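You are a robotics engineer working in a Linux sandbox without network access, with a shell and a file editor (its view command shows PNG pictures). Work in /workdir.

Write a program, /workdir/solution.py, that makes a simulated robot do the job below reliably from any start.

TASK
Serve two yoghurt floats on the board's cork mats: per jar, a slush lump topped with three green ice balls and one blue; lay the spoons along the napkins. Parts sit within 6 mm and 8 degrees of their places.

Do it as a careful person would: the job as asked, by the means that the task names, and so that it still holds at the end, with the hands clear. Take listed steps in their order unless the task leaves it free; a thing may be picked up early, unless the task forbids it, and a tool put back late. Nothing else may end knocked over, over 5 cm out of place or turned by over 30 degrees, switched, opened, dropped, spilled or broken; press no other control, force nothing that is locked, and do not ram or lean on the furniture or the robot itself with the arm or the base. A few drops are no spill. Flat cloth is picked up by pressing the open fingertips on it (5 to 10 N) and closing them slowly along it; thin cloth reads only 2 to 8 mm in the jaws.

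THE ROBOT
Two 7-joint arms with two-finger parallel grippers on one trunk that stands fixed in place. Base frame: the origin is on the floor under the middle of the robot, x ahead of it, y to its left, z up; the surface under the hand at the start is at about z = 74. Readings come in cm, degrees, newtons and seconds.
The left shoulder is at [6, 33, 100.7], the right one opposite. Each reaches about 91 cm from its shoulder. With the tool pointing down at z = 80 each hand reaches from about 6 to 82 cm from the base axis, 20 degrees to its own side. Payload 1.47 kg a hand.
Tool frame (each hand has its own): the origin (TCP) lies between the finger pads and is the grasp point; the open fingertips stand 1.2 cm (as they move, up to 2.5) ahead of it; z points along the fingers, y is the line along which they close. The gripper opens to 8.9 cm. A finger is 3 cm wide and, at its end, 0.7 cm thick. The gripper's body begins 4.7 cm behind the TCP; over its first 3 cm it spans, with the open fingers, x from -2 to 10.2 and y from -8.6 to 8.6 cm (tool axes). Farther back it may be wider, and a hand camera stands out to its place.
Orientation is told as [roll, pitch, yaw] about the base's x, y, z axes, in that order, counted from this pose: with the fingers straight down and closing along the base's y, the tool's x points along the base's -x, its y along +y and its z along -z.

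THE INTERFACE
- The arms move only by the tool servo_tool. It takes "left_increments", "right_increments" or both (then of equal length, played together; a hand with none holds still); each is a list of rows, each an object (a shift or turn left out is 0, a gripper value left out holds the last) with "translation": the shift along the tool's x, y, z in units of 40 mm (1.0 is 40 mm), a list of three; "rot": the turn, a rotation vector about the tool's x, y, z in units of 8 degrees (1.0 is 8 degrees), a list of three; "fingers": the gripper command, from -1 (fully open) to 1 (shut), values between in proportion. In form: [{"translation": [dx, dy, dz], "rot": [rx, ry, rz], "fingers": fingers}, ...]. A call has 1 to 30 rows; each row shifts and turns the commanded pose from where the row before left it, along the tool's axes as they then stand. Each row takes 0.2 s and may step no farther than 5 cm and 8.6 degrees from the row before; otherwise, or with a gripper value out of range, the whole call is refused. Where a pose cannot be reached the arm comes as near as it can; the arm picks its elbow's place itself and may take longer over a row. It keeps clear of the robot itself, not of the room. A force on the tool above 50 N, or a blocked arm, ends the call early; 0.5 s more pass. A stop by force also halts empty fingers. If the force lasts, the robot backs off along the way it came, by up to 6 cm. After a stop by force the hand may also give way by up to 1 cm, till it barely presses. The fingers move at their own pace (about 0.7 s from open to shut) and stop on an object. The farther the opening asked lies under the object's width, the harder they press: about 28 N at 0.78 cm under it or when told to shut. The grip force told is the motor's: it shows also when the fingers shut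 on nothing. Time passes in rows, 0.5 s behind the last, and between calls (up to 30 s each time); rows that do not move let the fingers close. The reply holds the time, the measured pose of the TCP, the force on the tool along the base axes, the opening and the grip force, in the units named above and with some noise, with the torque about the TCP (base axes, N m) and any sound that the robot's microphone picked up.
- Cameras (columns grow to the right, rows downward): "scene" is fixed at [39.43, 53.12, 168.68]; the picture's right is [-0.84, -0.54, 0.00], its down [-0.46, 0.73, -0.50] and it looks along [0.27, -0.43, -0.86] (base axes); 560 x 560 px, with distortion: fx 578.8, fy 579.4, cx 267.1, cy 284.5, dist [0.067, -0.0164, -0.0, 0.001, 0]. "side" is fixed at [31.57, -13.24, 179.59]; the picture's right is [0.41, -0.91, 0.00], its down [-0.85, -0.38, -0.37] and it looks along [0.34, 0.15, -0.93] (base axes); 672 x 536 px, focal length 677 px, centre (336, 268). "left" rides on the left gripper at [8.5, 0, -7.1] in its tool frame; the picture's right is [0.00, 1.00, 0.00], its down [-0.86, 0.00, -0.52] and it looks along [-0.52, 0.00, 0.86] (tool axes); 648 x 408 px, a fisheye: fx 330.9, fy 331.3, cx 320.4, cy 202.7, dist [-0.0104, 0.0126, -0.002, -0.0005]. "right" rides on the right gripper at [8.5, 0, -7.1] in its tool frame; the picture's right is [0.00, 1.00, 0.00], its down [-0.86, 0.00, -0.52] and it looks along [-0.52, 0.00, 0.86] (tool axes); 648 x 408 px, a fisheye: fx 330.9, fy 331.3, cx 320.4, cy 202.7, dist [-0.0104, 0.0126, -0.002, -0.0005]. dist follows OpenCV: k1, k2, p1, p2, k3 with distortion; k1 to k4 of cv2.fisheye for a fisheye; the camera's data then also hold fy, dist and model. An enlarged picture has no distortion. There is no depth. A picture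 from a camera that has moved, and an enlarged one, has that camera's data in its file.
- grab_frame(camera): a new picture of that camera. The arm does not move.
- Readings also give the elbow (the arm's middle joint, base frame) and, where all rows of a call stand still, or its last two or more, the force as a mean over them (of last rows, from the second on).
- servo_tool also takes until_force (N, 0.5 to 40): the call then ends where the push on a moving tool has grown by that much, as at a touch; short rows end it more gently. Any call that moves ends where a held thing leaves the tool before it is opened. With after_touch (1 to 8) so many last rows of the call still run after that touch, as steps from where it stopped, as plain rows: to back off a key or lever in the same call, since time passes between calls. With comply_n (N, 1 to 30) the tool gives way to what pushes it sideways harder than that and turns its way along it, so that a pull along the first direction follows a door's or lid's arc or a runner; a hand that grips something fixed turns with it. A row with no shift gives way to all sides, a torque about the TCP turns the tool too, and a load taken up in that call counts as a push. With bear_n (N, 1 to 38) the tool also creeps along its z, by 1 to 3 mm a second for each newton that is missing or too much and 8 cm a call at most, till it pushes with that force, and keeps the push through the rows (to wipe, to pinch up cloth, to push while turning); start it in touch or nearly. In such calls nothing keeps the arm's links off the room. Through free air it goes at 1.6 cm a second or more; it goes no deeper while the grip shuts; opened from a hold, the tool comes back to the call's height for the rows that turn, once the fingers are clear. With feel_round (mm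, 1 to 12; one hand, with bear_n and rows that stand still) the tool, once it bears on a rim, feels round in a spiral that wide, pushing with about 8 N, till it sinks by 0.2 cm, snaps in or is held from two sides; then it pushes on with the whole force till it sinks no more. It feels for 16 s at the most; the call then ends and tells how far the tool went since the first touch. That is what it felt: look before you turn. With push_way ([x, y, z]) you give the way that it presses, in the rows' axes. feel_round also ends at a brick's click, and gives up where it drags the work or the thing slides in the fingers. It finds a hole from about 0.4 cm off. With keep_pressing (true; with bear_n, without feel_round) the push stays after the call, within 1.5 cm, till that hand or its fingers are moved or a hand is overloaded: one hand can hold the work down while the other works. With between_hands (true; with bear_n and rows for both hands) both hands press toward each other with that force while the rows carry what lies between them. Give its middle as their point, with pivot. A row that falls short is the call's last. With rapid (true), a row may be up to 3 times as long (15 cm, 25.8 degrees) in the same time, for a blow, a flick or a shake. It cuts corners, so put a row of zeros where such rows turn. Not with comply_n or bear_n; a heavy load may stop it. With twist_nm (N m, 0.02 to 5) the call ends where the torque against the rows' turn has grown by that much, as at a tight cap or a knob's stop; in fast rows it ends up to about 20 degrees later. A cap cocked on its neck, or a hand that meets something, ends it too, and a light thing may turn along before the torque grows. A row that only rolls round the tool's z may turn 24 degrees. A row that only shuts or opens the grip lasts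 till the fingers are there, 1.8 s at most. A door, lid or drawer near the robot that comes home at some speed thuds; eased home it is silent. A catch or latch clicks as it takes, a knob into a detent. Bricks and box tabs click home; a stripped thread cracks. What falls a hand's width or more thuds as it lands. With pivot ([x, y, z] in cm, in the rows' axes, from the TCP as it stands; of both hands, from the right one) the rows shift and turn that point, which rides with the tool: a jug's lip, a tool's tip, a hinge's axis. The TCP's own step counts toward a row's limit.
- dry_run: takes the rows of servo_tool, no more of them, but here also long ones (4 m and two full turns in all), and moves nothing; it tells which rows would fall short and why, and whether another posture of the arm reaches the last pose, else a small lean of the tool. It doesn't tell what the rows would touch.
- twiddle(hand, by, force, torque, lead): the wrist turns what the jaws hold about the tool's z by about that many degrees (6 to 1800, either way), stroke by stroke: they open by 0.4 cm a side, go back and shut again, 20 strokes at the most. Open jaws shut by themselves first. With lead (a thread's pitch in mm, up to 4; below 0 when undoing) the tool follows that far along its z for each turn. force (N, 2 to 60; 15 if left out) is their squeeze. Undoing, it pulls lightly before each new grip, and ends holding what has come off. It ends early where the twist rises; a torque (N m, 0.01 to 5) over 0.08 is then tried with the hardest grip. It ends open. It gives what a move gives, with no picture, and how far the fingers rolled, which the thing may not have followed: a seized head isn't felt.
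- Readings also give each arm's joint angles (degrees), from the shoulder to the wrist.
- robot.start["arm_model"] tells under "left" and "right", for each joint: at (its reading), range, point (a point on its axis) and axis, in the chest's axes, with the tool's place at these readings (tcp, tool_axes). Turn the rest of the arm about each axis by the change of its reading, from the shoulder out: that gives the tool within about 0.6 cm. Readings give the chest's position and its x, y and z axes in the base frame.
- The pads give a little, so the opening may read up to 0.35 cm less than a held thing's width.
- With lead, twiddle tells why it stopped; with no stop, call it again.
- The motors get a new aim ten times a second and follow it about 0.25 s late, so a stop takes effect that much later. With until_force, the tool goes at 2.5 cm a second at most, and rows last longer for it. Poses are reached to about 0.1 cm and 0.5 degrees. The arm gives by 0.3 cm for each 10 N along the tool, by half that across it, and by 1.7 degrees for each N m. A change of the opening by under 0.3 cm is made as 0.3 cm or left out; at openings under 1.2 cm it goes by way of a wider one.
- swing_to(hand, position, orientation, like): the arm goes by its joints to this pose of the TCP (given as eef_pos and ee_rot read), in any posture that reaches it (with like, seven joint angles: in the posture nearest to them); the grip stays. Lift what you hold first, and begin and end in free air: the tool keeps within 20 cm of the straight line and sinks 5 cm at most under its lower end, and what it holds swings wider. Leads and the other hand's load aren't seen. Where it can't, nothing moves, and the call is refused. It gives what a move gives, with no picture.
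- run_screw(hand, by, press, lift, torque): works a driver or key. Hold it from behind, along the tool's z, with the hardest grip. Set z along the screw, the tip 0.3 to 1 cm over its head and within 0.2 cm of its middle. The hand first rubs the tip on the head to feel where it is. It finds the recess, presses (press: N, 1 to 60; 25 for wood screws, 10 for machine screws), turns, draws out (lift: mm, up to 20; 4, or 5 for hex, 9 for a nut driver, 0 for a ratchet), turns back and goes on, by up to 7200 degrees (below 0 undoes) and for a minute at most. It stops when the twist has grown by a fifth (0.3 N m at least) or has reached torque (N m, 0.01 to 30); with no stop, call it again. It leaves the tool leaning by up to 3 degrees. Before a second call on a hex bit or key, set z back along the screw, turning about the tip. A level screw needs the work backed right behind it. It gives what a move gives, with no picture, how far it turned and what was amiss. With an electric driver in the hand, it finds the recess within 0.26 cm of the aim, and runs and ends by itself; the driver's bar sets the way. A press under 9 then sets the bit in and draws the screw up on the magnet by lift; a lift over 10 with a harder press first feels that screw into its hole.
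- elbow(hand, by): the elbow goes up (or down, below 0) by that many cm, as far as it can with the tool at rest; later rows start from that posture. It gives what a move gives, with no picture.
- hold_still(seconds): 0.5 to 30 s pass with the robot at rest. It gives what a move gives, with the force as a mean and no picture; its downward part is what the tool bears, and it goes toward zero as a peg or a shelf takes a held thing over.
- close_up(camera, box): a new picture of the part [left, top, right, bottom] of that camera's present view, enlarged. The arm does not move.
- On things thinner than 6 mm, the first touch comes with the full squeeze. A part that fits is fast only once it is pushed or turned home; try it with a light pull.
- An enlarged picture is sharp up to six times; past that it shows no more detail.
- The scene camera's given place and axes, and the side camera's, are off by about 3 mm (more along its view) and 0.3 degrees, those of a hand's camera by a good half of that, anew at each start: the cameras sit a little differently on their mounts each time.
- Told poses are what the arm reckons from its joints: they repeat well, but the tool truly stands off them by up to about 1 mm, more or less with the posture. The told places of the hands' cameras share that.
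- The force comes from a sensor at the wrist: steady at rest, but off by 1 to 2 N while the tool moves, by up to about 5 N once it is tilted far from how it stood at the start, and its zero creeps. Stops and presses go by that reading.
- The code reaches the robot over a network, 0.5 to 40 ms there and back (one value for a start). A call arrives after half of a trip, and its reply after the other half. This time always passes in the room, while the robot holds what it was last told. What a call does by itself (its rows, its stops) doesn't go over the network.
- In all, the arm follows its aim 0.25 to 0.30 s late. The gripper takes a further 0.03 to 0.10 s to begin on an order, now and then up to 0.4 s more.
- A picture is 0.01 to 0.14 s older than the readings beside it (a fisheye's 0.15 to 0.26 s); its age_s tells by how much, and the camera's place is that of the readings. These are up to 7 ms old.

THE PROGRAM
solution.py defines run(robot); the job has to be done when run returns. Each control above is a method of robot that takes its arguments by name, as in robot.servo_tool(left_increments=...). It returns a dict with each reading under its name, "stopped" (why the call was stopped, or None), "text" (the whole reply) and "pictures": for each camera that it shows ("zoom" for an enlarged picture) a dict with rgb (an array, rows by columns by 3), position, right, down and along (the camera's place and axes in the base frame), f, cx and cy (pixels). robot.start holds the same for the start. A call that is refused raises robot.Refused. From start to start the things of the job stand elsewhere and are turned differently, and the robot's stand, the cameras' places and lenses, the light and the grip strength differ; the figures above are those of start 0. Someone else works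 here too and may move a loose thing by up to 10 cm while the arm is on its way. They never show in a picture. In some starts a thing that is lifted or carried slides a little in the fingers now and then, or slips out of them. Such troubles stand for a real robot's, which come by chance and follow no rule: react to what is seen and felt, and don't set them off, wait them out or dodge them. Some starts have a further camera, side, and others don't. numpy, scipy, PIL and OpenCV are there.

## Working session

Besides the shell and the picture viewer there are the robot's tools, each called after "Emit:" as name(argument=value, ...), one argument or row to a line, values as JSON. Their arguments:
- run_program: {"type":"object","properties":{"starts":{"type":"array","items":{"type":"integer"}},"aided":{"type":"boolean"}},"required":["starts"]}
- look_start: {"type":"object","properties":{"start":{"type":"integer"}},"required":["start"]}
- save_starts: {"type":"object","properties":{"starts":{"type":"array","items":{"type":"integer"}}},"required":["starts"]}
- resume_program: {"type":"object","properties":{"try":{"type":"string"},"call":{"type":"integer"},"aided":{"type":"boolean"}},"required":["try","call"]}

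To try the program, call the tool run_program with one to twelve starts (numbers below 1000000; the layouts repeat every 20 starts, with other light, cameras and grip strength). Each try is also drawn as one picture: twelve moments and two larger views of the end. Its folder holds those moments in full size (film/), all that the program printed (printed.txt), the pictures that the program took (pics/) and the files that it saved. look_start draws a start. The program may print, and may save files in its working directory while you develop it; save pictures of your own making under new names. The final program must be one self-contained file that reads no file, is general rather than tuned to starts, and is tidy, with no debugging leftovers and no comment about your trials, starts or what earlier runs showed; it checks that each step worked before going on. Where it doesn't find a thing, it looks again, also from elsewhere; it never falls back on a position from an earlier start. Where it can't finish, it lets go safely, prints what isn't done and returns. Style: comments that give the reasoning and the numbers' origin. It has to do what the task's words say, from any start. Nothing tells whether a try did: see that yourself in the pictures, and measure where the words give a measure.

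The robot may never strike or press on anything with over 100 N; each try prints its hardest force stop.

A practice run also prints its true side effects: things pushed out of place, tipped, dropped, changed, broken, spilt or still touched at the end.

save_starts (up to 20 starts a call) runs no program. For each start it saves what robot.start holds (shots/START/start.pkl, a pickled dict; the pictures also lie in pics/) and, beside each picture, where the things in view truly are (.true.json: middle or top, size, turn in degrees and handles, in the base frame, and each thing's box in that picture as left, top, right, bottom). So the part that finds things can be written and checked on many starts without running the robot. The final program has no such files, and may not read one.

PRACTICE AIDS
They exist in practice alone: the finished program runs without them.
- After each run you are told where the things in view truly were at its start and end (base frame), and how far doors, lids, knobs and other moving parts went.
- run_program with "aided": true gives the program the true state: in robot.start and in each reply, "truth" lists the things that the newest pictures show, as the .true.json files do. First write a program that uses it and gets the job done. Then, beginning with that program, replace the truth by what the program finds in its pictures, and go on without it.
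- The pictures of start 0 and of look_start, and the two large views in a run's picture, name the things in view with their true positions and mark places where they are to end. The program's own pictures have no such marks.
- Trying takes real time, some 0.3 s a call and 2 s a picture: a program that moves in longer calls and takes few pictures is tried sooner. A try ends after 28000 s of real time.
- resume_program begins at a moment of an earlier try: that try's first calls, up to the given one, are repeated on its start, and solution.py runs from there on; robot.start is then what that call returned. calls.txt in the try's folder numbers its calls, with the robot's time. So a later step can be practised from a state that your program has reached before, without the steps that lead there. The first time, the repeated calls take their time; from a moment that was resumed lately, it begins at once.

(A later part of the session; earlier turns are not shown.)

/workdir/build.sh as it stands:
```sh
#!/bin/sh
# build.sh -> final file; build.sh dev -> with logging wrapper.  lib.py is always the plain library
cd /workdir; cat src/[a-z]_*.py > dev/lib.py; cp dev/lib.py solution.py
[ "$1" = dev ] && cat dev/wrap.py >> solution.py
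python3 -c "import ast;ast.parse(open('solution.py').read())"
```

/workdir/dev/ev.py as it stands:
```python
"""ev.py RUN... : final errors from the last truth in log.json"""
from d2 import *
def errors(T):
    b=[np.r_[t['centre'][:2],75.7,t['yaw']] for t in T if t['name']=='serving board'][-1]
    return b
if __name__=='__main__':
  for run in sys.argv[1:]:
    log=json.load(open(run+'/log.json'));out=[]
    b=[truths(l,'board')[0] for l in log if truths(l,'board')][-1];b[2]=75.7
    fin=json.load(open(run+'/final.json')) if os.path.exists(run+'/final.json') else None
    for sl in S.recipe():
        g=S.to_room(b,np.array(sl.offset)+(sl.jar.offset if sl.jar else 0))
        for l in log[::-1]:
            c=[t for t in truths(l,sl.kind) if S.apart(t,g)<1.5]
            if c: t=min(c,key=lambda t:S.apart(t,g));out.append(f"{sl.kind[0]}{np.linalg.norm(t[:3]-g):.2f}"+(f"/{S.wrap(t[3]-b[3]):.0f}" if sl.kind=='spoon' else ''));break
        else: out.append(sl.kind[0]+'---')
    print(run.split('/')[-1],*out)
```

```bash
cd /workdir && cat src/c_view.py src/d_find.py
```

```text
# ---------------------------------------------------------------------------------------------
# Pictures.  Colours are log ratios to green, less those of the table, which takes the camera's
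# cast out.  Measured so (red, blue): green ball (-.03, -.43), blue ball (-.20, .08), yoghurt and
# slush (.17, -.25), spoon handle (.28, -.38), board (.41, -.30), paper (.12, -.10).

CAMERA = np.array([8.5, 0.0, -7.1])       # a hand camera's place in the tool frame
CELL = 0.25                               # side of a cell of the maps of the table
MAP_X, MAP_Y = np.meshgrid(np.arange(18.0, 100.0, CELL), np.arange(-70.0, 70.0, CELL),
                           indexing="ij")


def level(z):
    """The maps' cells as points at the height z."""
    return np.stack([MAP_X, MAP_Y, np.full_like(MAP_X, z)], -1)


def cells(points):
    """Map indices of points."""
    index = np.rint((points[..., :2] - [MAP_X[0, 0], MAP_Y[0, 0]]) / CELL).astype(int)
    index = np.clip(index, 0, np.array(MAP_X.shape) - 1)
    return index[..., 0], index[..., 1]


class View:
    """One picture of a hand camera, with the parts that the gripper covers marked as unseen."""

    def __init__(self, picture, pose, gap):
        self.picture, self.pose, self.gap = picture, pose, gap
        self.axes = np.array([picture["right"], picture["down"], picture["along"]])
        self.eye = np.array(picture["position"], float)
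        self.rgb = cv2.GaussianBlur(np.asarray(picture["rgb"], np.float32), (0, 0), 0.7)
        self.chroma = np.log(self.rgb[..., ::2] + 8.0) - np.log(self.rgb[..., 1:2] + 8.0)
        self.maps = {"light": self.rgb.mean(2) / 150.0,        # the table reads about 150
                     "burnt": np.float32(self.rgb.max(2) > 248)}
        rows, columns = np.indices(self.rgb.shape[:2])
        # The fisheye's corners are black and the gripper's body fills the lowest rows.
        self.seen = ((np.hypot(columns - picture["cx"], rows - picture["cy"]) < 335)
                     & (rows < 385)).astype(np.uint8)

    def calibrate(self, shift, cast):
        """Apply the camera's true place on its mount and the table's colour as it sees it."""
        self.eye = self.picture["position"] + tool_axes(self.pose) @ shift
        red, blue = np.moveaxis(self.chroma - np.float32(cast), 2, 0)
        light = self.maps["light"]
        self.maps.update(red=red, green=-red - blue, blue=blue - red, cream=red - blue,
                         tan=(red - blue) * light, tint=np.hypot(red, blue),
                         slush=red - blue + 0.4 * light, steel=red - blue - 0.5 * light,
                         line=cv2.morphologyEx(light, cv2.MORPH_BLACKHAT, np.ones((7, 7))))
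        for part in gripper(self.gap)[:8]:
            self.hide(self.pose[:3] + part @ tool_axes(self.pose).T)
        return self

    def project(self, points):
        """Pixel indices of points, by the fisheye model."""
        p = self.picture
        q = (points - self.eye) @ self.axes.T
        off = np.hypot(q[..., 0], q[..., 1]) + 1e-9
        angle = np.minimum(np.arctan2(off, q[..., 2]), 1.5)
        scale = angle * np.polyval([*p["dist"][::-1], 1.0], angle ** 2) / off
        pixels = q[..., :2] * scale[..., None] * [p["f"], p["fy"]] + [p["cx"], p["cy"]]
        return (pixels - 0.5).astype(np.float32)

    def hide(self, points):
        """Mark what lies behind a convex cloud of points as unseen."""
        hull = cv2.convexHull(np.rint(self.project(points)).astype(np.int32))
        cv2.fillConvexPoly(self.seen, hull, 0)
        cv2.polylines(self.seen, [hull], True, 0, 6)

    def sample(self, feature, points):
        """The feature at a 2-D array of points, and which of them are seen."""
        pixels = self.project(points)
        values = cv2.remap(self.maps[feature], pixels, None, cv2.INTER_LINEAR,
                           borderMode=cv2.BORDER_REPLICATE)
        return values, cv2.remap(self.seen, pixels, None, cv2.INTER_NEAREST) > 0


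def top_view(views, feature, z):
    """The feature on the level z as a map, mostly from the steepest views; 0 where unseen."""
    points = level(z)
    total, weights = 0.0, 1e-9
    for view in views:
        values, seen = view.sample(feature, points)
        weight = seen * ((view.eye[2] - z) / np.linalg.norm(points - view.eye, axis=-1)) ** 10
        weight *= 1.0 - 0.99 * view.sample("burnt", points)[0]
        total, weights = total + weight * values, weights + weight
    return np.float32(total / weights)


def matches(image, area, pattern, size, floor, spacing, yaws=(0.0,)):
    """Where in the area a map is higher within a pattern than on each of its sides, as (x, y, yaw),
    the best first.  pattern(u, v) gives the inner region and the sides, out to size."""
    x, y = np.meshgrid(*[np.arange(-size, size + CELL / 2, CELL)] * 2, indexing="ij")
    scores = []
    for c, s, _ in unit(np.asarray(yaws)):
        within, *sides = (np.float32(region / region.sum())
                          for region in pattern(c * x + s * y, c * y - s * x))
        scores.append(np.min([cv2.filter2D(image, -1, within - side) for side in sides], 0))
    best, turn = np.max(scores, 0) * area, np.argmax(scores, 0)
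    found = []
    while best.max() > floor and len(found) < 16:
        at = np.unravel_index(best.argmax(), best.shape)
        found.append((MAP_X[at], MAP_Y[at], yaws[turn[at]]))
        best[np.hypot(MAP_X - MAP_X[at], MAP_Y - MAP_Y[at]) < spacing] = 0.0
    return found


# ---------------------------------------------------------------------------------------------
# Fitting an outline to the edges in one or more views.

@dataclass
class Edge:
    """A chain of points with the feature higher on its left, as the camera sees it."""
    points: np.ndarray
    feature: str
    step: float               # a step in the feature that is clearly this edge
    rough: float = 0.04       # how far the true edge may wander from the chain
    form: str = "step"        # or "either" side higher, or a thin dark "line"


@dataclass
class Fit:
    place: np.ndarray
    agree: float              # share of the seen outline that has an edge where it should
    weakest: float            # the same for its worst edge, low also if that is hardly seen
    cover: float              # share of the outline that is seen, in the best view


def profiles(view, outline, place, offsets):
    """For each piece of the outline: edge strength across it, the blur of that, whether it is
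    seen, how each number of the place moves it, and which edge it belongs to."""
    edges = outline(view, place)
    nudged = [outline(view, place + nudge) for nudge in 0.01 * np.eye(len(place))]
    pitch = offsets[1] - offsets[0]
    for k, edge in enumerate(edges):
        middles = (edge.points[1:] + edge.points[:-1]) / 2
        rays = middles - view.eye
        across = np.cross(rays, np.diff(edge.points, axis=0))
        across /= np.linalg.norm(across, axis=1, keepdims=True)
        values, seen = view.sample(edge.feature,
                                   middles[:, None] + offsets[:, None] * across[:, None])
        blur = np.hypot(edge.rough, np.linalg.norm(rays, axis=1).mean() / view.picture["f"])
        width = blur / pitch
        order = 2 if edge.form == "line" else 1
        slope = ndimage.gaussian_filter1d(values, width, order=order, mode="nearest")
        # Scaled so that a sharp step, or a line as wide as the blur, reads its own height.
        strength = 2.5 * (-width) ** order * slope / edge.step
        if edge.form == "either":
            strength = np.abs(strength)
        moves = np.array([other[k].points - edge.points for other in nudged]) / 0.01
        levers = np.einsum("pnc,nc->np", (moves[:, 1:] + moves[:, :-1]) / 2, across)
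        yield (strength * seen, np.full(len(rays), blur), seen[:, len(offsets) // 2], levers,
               np.full(len(rays), k))


def fit(views, outline, guess, search, doubt):
    """The place near guess at which outline(view, place) lies on edges.  Each number is first
    searched within +-search, then all are refined, held to the guess within about doubt."""
    guess, search, doubt = (np.asarray(a, float) for a in (guess, search, doubt))
    place, pitch = guess.copy(), 0.04
    for stage in range(4):
        reach = 0.6 if stage else 0.6 + 1.5 * search[:3].max()
        offsets = pitch * np.arange(-int(reach / pitch), int(reach / pitch) + 1)
        parts = [[np.concatenate(a) for a in zip(*profiles(view, outline, place, offsets))]
                 for view in views]
        cover = max(part[2].mean() for part in parts)
        strength, blur, seen, levers, owner = (np.concatenate(a) for a in zip(*parts))
        if seen.sum() < 6:
            return Fit(guess, 0.0, 0.0, 0.0)
        if stage == 0:
            votes = ndimage.uniform_filter1d(np.tanh(np.maximum(strength, -0.2)), 3)
            trials = np.array(list(itertools.product(
                *[np.linspace(-s, s, 17) if s else [0.0] for s in search])), np.float32)
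            index = np.rint((trials @ np.float32(levers.T) - offsets[0]) / pitch).astype(int)
            totals = votes[np.arange(len(votes)), index.clip(0, len(offsets) - 1)].sum(1)
            place += trials[totals.argmax()]
            continue
        strength, blur, levers = strength[seen], blur[seen], levers[seen]
        near = strength * (np.abs(offsets) < (4.0 - 0.6 * stage) * blur[:, None])
        peak = near[:, 1:-1].argmax(1) + 1
        low, top, high = (strength[np.arange(len(peak)), peak + k] for k in (-1, 0, 1))
        between = np.clip((high - low) / np.maximum(4 * top - 2 * low - 2 * high, 1e-6), -1, 1)
        errors, change = offsets[peak] + pitch * between, np.zeros(len(place))
        for _ in range(5):
            misfit = (errors - levers @ change) / blur
            weight = np.clip(top, 0.0, 1.0) ** 2 / blur ** 2 / (1.0 + misfit ** 2) ** 2
            change = np.linalg.solve(levers.T * weight @ levers + np.diag(doubt ** -2.0),
                                     levers.T * weight @ errors + (guess - place) / doubt ** 2)
        place += change
    good = (top > 0.5) & (np.abs(misfit) < 1.5)
    shares = np.bincount(owner[seen], good, owner.max() + 1) / np.maximum(
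        np.bincount(owner, seen), 0.4 * np.bincount(owner))
    return Fit(place, good.mean(), shares.min(), cover)


def chain(a, b, step=0.3):
    return np.linspace(a, b, 2 + int(np.linalg.norm(np.subtract(b, a)) / step))


def loop(box, step=0.3):
    """A level box's outline, anticlockwise from above."""
    corners = [(box[i], box[j], 0.0) for i, j in ((0, 2), (1, 2), (1, 3), (0, 3), (0, 2))]
    return np.vstack([chain(a, b, step)[:-1] for a, b in zip(corners, corners[1:])]
                     + corners[:1])


CIRCLE = unit(np.linspace(0.0, 360.0, 61))


def silhouette(view, middle, radius, half, rounding, axis=UP):
    """The outline of a drum whose lower and upper edge are rounded by the two radii given; that
    of a ball if all sizes are equal."""
    ray = middle - view.eye
    distance = np.linalg.norm(ray)
    side = np.cross(ray, view.axes[1])
    side /= np.linalg.norm(side)
    lean = radius / distance
    around = unit(np.linspace(0.0, 360.0, 241))[:, :2] @ [side, np.cross(side, ray / distance)]
    normals = around * np.sqrt(1 - lean ** 2) - lean * ray / distance
    along = normals @ axis[:, None]
    outward, rounding = normals - along * axis, np.where(along < 0.0, *rounding)
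    points = (middle + (radius - rounding) * outward / np.linalg.norm(outward, axis=1, keepdims=True)
              + rounding * normals + (half - rounding) * np.tanh(8.0 * along) * axis)
    length = np.r_[0.0, np.linalg.norm(np.diff(points @ view.axes[:2].T, axis=0), axis=1).cumsum()]
    return np.column_stack([np.interp(np.linspace(0.0, length[-1], len(CIRCLE)), length, column)
                            for column in points.T])


def finger_outline(view, shift):
    """The edges of the fully open pads as they seem to stand if the camera is off its told place
    by shift.  That is some 0.15 cm on each axis, as much as a ball has to spare in a jar."""
    inner, outer, end, side = 4.465, 5.24, 1.075, 1.48
    pieces = (((-side, inner, end - 2.6), (-side, inner, end - 0.15)),
              ((0.15 - side, inner, end), (1.2, inner, end)),
              ((side, inner + 0.25, end), (side, inner + 0.6, end)),
              ((side, outer, end - 0.2), (side, outer, end - 2.2)))
    chains = [np.linspace(a, b, 13) for a, b in pieces]
    chains += [points[::-1] * [1.0, -1.0, 1.0] for points in chains]
    return [Edge(view.pose[:3] + (points - shift) @ tool_axes(view.pose).T, "light", 0.3, 0.02)
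            for points in chains]


def table_cast(views):
    """The table's colour in a camera: it fills most of the working area."""
    points = level(TABLE)[48:240:4, 80:-80:4]
    colours = []
    for view in views:
        columns, rows = np.rint(view.project(points.reshape(-1, 3))).astype(int).T
        above_fingers = (rows >= 0) & (rows < 240) & (columns > 40) & (columns < 600)
        at = rows[above_fingers], columns[above_fingers]
        colours.append(view.chroma[at][view.maps["burnt"][at] == 0])
    colours = np.concatenate(colours)
    cast = np.median(colours, 0)
    for _ in range(3):
        cast = np.median(colours[np.linalg.norm(colours - cast, axis=1) < 0.07], 0)
    return cast


# ---------------------------------------------------------------------------------------------
# Finding the things: a coarse match on a top view gives candidates, and one counts only if its
# whole outline then fits the pictures at a height where such a thing can lie.

def outline_of(kind):
    """The function that gives a thing's edges, for a view and a place.  Balls and lumps have no
    yaw; their fourth number is by how much they look larger than they usually do."""
    def ball(view, place):
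        size, step = 1.15 + place[3], 0.2 if kind == "green" else 0.12
        return [Edge(silhouette(view, place[:3], size, size, (size, size)), kind, step, 0.03)]

    def lump(view, place):
        points = silhouette(view, place[:3], 2.55 + place[3], HALF[kind] + place[3], (0.9, 0.9))
        return [Edge(points, "slush", 0.25, 0.08)]

    def jar(view, place):
        rim = place[:3] + RIM * CIRCLE + [0.0, 0.0, HALF[kind] - 0.1]
        return [Edge(rim, "light", 0.12, 0.07, "line")]

    def spoon(view, place):
        u0, u1, v0, v1 = BOWL
        bowl = CIRCLE[::2] * [u1, (v1 - v0) / 2, 0.0] + [0.0, (v0 + v1) / 2, 0.1]
        return [Edge(to_room(place, loop(HANDLE, 0.2) + [0.0, 0.0, 0.2]), "tan", 0.1, 0.06),
                Edge(to_room(place, bowl), "steel", 0.2, 0.06, "either")]

    def board(view, place):
        cork = [MAT_RADIUS * CIRCLE + [u, 0.0, 0.0] for u in MATS]
        return ([Edge(to_room(place, loop(box)), "light", 0.5) for box in NAPKINS]
                + [Edge(to_room(place, mat), "tan", 0.2, 0.15) for mat in cork])

    def card(view, place):
        top = 6.0 * np.array([np.tan(np.radians(CARD_LEAN)), 0.0, 1.0])
        left, right = np.array([[0.0, CARD_HALF, 0.0], [0.0, -CARD_HALF, 0.0]])
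        return [Edge(to_room(place, chain(a, b, 0.5)), "light", 0.15, 0.15)
                for a, b in ((left + top, left), (left, right), (right, right + top))]

    return {"jar": jar, "lump": lump, "spoon": spoon, "board": board, "card": card}.get(kind, ball)


def nearest(views, place, count):
    """The views that show a place from nearest, of those that show it at all."""
    around = place[:3] + 2.0 * CIRCLE[None, ::10]
    showing = [view for view in views if view.sample("light", around)[1].mean() > 0.3]
    return sorted(showing, key=lambda view: np.linalg.norm(view.eye - place[:3]))[:count]


def looks_like(view, kind, place):
    """Whether the colour within a fitted outline is that of the kind."""
    middle, radius = {"jar": (-1.0, 2.0), "lump": (0.5, 1.6)}.get(kind, (0.0, 0.8))
    points = np.linspace(0.2, 1.0, 4)[:, None, None] * radius * CIRCLE[::4] + [0.0, 0.0, middle]
    if kind == "spoon":
        points = chain((0.0, -6.0, 0.4), (0.0, 1.0, 0.4))[None]

    def colour(feature):
        values, seen = view.sample(feature, to_room(place, points))
        return np.median(values[seen]) if seen.any() else np.nan

    # The dish and the board are darker than any of them, unless the hand is near and shades them.
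    if not colour("light") > np.interp(view.eye[2] - place[2], (12.0, 30.0), (0.2, 0.55)):
        return False
    if kind in BALLS:
        return colour(kind) > (0.25 if kind == "green" else 0.13)
    if kind == "spoon":
        return colour("cream") > 0.35 and colour("green") > -0.05
    creamy = colour("cream") > 0.28 and colour("red") < 0.27 and colour("green") < 0.22
    return creamy or colour("burnt") > 0.5


def refit(views, kind, guess, search=0.6, expected=True):
    """The fit of a thing that lies about at the guess, or None if it is not there.  Where none is
    expected, each of its edges has to show, not just most of the outline."""
    spoon = kind == "spoon"
    guess = np.r_[guess[:3], guess[3] if spoon else 0.0]
    found = fit(views, outline_of(kind), guess, (search, search, 0.0, 5.0 * spoon),
                (1.0, 1.0, 0.5, 10.0) if spoon else (1.0, 1.0, 0.2, 0.04))
    enough = 0.4 if kind in BALLS else 0.55       # the balls' colours tell much by themselves
    if ((found.agree if expected else found.weakest) < enough or found.cover < 0.5
            or abs(found.place[2] - guess[2]) > 2.0):
        return None
    # A jar that is expected may be full already, so its colour tells nothing.
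    return found if expected and kind == "jar" or looks_like(views[-1], kind, found.place) else None


def ring(inner, outer):
    return lambda u, v: (np.hypot(u, v) >= inner) & (np.hypot(u, v) <= outer)


def candidates(views, kind, area, floor):
    """Rough places where a thing of the kind may lie, at about the height of that floor."""
    def blobs(feature, z, top, radius, least):
        image = np.clip(top_view(views, feature, z) / top, 0.0, 1.0)
        within, around = ring(0.0, 0.85 * radius), ring(radius + 0.4, radius + 1.0)
        found = matches(image, area, lambda u, v: (within(u, v), around(u, v)), radius + 1.0, least,
                        1.6 * radius)
        return [np.array([x, y, z, 0.0]) for x, y, _ in found]

    z = floor + HALF[kind]
    if kind in BALLS:
        return blobs(kind, z, 0.35 if kind == "green" else 0.22, RADIUS[kind], 0.25)
    if kind == "lump":
        return blobs("slush", z + 0.4, 0.9, RADIUS[kind], 0.15)
    if kind == "jar":
        image = np.clip(top_view(views, "line", z + HALF[kind]) / 0.2, 0.0, 1.0)
        on, inner, outer = ring(3.0, 3.4), ring(2.3, 2.7), ring(3.7, 4.1)
        found = matches(image, area, lambda u, v: (on(u, v), inner(u, v), outer(u, v)), 4.25, 0.1, 2.0)
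        return [np.array([x, y, z, 0.0]) for x, y, _ in found]

    def handle(u, v):
        return [outside((middle - 0.3, middle + 0.3, -4.4, 4.4), u, v) < 0.0
                for middle in (0.0, -1.0, 1.0)]

    z += 1.4                  # most likely it lies on its rest
    found = matches(top_view(views, "tan", z), area, handle, 4.75, 0.04, 2.5, np.arange(0, 180, 6.0))
    back = (HANDLE[2] + HANDLE[3]) / 2
    return [np.r_[[x, y, z] - back * unit(yaw + end + 90.0), yaw + end]
            for x, y, yaw in found for end in (0.0, 180.0)]


def find(views, kind, area, floor=TABLE, known=()):
    """The places of all things of a kind that the views show, the clearest first.  The views are
    tried singly, as the two cameras disagree by up to 0.4 cm from afar."""
    fits = []
    for n, guess in enumerate([*known, *candidates(views, kind, area, floor)]):
        tries = (refit([view], kind, guess, 1.0, n < len(known)) for view in nearest(views, guess, 3))
        fits += itertools.islice(filter(None, tries), 1)
    places, grips = [], []
    for found in sorted(fits, key=lambda found: -found.weakest):
        grip = to_room(found.place, [0.0, -2.7 if kind == "spoon" else 0.0, 0.0])
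        if all(apart(grip, other) > min(1.5 * RADIUS[kind], 3.0) for other in grips):
            places.append(found.place)
            grips.append(grip)
    return places


def find_sunk_lump(view, jar, before):
    """The lump in a jar that is seen from above, in a list; empty if it has none.  It is as cream
    as the yoghurt, but casts a shadow on that.  It may lie flat, lean on the glass or stand on
    its edge.  Then its top is told from its underside by the rounder corners, once: a stroke
    does not turn it round from how it stood before."""
    def fit_at(tilt, yaw):
        def outline(view, place):
            axis = cos * UP + sin * unit(place[3])
            return [Edge(silhouette(view, place[:3], 2.5, 1.33, LUMP_EDGES, axis), "light", 0.1, 0.07)]

        sin, cos = np.sin(np.radians(tilt)), np.cos(np.radians(tilt))
        z = jar[2] + LUMP_IN_JAR + (RADIUS["lump"] - HALF["lump"]) * bool(tilt)
        found = fit([view], outline, np.r_[jar[:2], z, yaw], (1.3, 1.3, 0.0, 0.0),
                    (2.0, 2.0, 0.05, 10.0))
        return found.agree - 0.1 * bool(tilt), Thing("lump", found.place, True, tilt)

    fits = [fit_at(0.0, 0.0)]
    if fits[0][0] < 0.8:
        yaws = before.place[3] + np.arange(-75.0, 76.0, 15.0) if before and before.tilt else HEADINGS
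        fits += itertools.starmap(fit_at, itertools.product((45.0, 57.0, 68.0, 90.0, 95.0), yaws))
    agree, lump = max(fits, key=lambda found: found[0])
    find_sunk_lump.last = agree, lump
    return [lump] if agree > 0.65 else []


def slide_of(view, kind, middle):
    """How far a ball or lump that was taken at the tool-frame point middle has slid toward the
    fingertips; None if it is gone.  One view can't tell which way it slid, as the outline is too
    lumpy to give its distance, so that is taken to be downward."""
    def in_room(place):
        return np.r_[view.pose[:3] + tool_axes(view.pose) @ place[:3], place[3]]

    found = fit([view], lambda view, place: outline_of(kind)(view, in_room(place)), np.r_[middle, 0.0],
                (0.0, 0.0, 1.0, 0.15), (0.02, 0.05, 1.0, 0.1))
    slide_of.last = found
    if found.agree > 0.35 and looks_like(view, kind, in_room(found.place)):
        return found.place[2] - middle[2]
    return None


def fit_board(views, guess, search):
    return fit(views, outline_of("board"), guess, (search, search, 0.0, 4.0 * search),
               (1.0, 1.0, 0.01, 5.0))


def find_board(views, area, yaws):
    """The board is the one large reddish thing.  Turned half round it would still have its
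    napkins and one mat in place, so several candidates are compared."""
    def pattern(u, v):
        edge = outside(BOARD, u, v)
        paper = np.min([outside(box, u, v) for box in NAPKINS], 0) < 0.0
        return (edge < 0.0) & ~paper, paper | ((edge > 0.0) & (edge < 1.0))

    image = np.clip((top_view(views, "red", BOARD_TOP) - 0.12) / 0.2, 0.0, 1.0)
    guesses = []
    for x, y, yaw in matches(image, area, pattern, 18.5, 0.2, 5.0, yaws)[:3]:
        guess = np.array([x, y, BOARD_TOP, yaw])
        between_napkins = np.mean(NAPKINS, 0)[:2].mean()
        guesses += [guess, np.r_[to_room(guess, [2 * between_napkins, 0.0, 0.0]), yaw + 180.0]]
    fits = [fit_board(views, guess, 1.5) for guess in guesses
            if np.abs(wrap(guess[3] - yaws)).min() < 10.0]
    best = max(fits, key=lambda found: found.agree, default=None)
    return best.place if best and best.agree > 0.6 else None


def find_card(views, area):
    """The card is the only pale thing that wide; it faces the robot."""
    def pattern(u, v):
        edge = outside((0.0, 3.0, -CARD_HALF, CARD_HALF), u, v)
        return edge < 0.0, (edge > 0.0) & (edge < 2.0) & (u < 3.0)

    image = np.clip(top_view(views, "cream", TABLE) / 0.15, 0.0, 1.0)
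    for x, y, yaw in matches(image, area, pattern, 23.5, 0.3, 5.0, np.arange(-30, 31, 3.0))[:3]:
        found = fit(views, outline_of("card"), [x, y, TABLE, yaw], (1.0, 1.5, 0.0, 2.0),
                    (1.0, 1.0, 0.01, 3.0))
        if found.agree > 0.4:
            return found.place
    return None


def hide_card(view, card):
    """The card shows balls and jars too.  It is hidden strip by strip, as the fisheye bends it."""
    if card is not None:
        top = CARD_HEIGHT * np.array([np.tan(np.radians(CARD_LEAN)), 0.0, 1.0])
        for v in np.arange(-CARD_HALF, CARD_HALF, 3.0):
            sides = [chain((0.0, side, 0.0), top + (0.0, side, 0.0), 4.0) for side in (v, v + 3.0)]
            view.hide(to_room(card, np.vstack(sides)))


def bare_table(views):
    """The cells that show nothing but the table, and the table's whole top."""
    light = top_view(views, "light", TABLE)
    bare = (top_view(views, "tint", TABLE) < 0.085) & (light > 0.65 * np.median(light))
    labels = ndimage.label(ndimage.binary_opening(bare, iterations=4))[0]
    largest = labels == np.bincount(labels[labels > 0], minlength=1).argmax()
    top = np.zeros(bare.shape, np.uint8)
    cv2.fillConvexPoly(top, cv2.convexHull(cv2.findNonZero(np.uint8(largest))), 1)
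    return bare, ndimage.binary_erosion(top, iterations=4)
```

```bash
cd /workdir && ./build.sh dev && cat dev/wrap.py && cat dev/rep.sh && nproc && python -c "import solution"
```

```text
# dev wrapper
import json, time, traceback
np.set_printoptions(precision=2, suppress=True, linewidth=200)
LOG = []
NOTES = open('notes.txt', 'w')
_init = Trouble.__init__
def _noted(self, *a):
    _init(self, *a)
    if not isinstance(self, OutOfReach): print('TROUBLE', *a, file=NOTES)
Trouble.__init__ = _noted
class DevJob(Job):
    def photo(self, arm):
        arm.settle()
        d = self.robot.grab_frame(camera=arm.hand)
        import inspect
        fr = [f.function for f in inspect.stack()[1:5]]
        LOG.append(dict(hand=arm.hand, pose=arm.aim.tolist(), gap=arm.gap, truth=d.get('truth'), by=fr, t=d.get('time_s'),
                        tuning=[np.array(a).tolist() for a in self.tuning[arm]] if arm in self.tuning else None,
                        load=self.load and [self.load.thing.kind, self.load.middle.tolist(), self.load.hold.heading],
                        board=None if self.room.board is None else self.room.board.tolist(),
                        slots=[None if s.thing is None else s.thing.place.tolist() for s in self.slots]))
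        return View(d["pictures"][arm.hand], arm.aim, arm.gap)
    def note(self, *what):
        print(f"[{len(LOG)} t{self.link.reading['time_s']:.0f}]", *[round(float(w), 2) if isinstance(w, (float, np.floating)) else tuple(map(float, w)) if isinstance(w, tuple) and np.ndim(w[0]) == 0 else w for w in what], file=NOTES, flush=True)
    def survey(self):
        super().survey()
        self.note("survey", self.room.board, [sum(t.kind == k for t in self.room.things) for k in KINDS])
    def take(self, plan):
        super().take(plan)
        self.note("took", plan.thing.place, self.load.middle, plan.arm.gap, plan.arm.read("grip_force"))
    def release(self):
        a = self.load.arm
        self.note("release", a.aim, a.gap, a.read("grip_force"), np.array(a.read("contact_force")))
        super().release()
    def clear_hands(self):
        self.note("clear", *[a.gap for a in self.arms], self.link.reading.get("text", "")[:0])
        super().clear_hands()
_servo = Link.play
def servo(self, rows, gap=None, **o):
    try: st = _servo(self, rows, gap, **o)
    except OutOfReach:
        print("   short:", *[f'{a.hand} {w[-1].round()} {a.aim.round()} {np.round(a.read("joint angles"))} {a.slack(w[-1]):.1f}' for a, w in rows.items()], [v[-70:] for k, v in self.reading.items() if "out of reach" in k], file=NOTES)
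        raise
    snd = [l for l in self.reading["text"].splitlines() if "sound" in l.lower() or "heard" in l.lower()]
    if (st and "until_force" not in o) or snd: print("   servo:", st, snd, self.reading["time_s"], file=NOTES)
    return st
Link.play = servo
_swing = Arm.swing_home
def swing(self):
    print("   swing", self.hand, self.aim, self.read("joint angles"), file=NOTES); _swing(self)
Arm.swing_home = swing
def run(robot):
    try:
        DevJob(robot).run()
    except Exception:
        traceback.print_exc(file=NOTES); print('CRASH', traceback.format_exc()[-300:])
    json.dump(LOG, open('log.json', 'w'))
#!/bin/bash
cd /workdir/dev; R=$(ls -d ../runs/$1_start*); python3 ev.py $R; for r in $R; do grep -E "TROUBLE|short|stuck|servo|no stroke|touch|Error" $r/notes.txt | cut -c1-${2:-170} | head -8 | sed "s|^|${r##*start} |"; done
2
```

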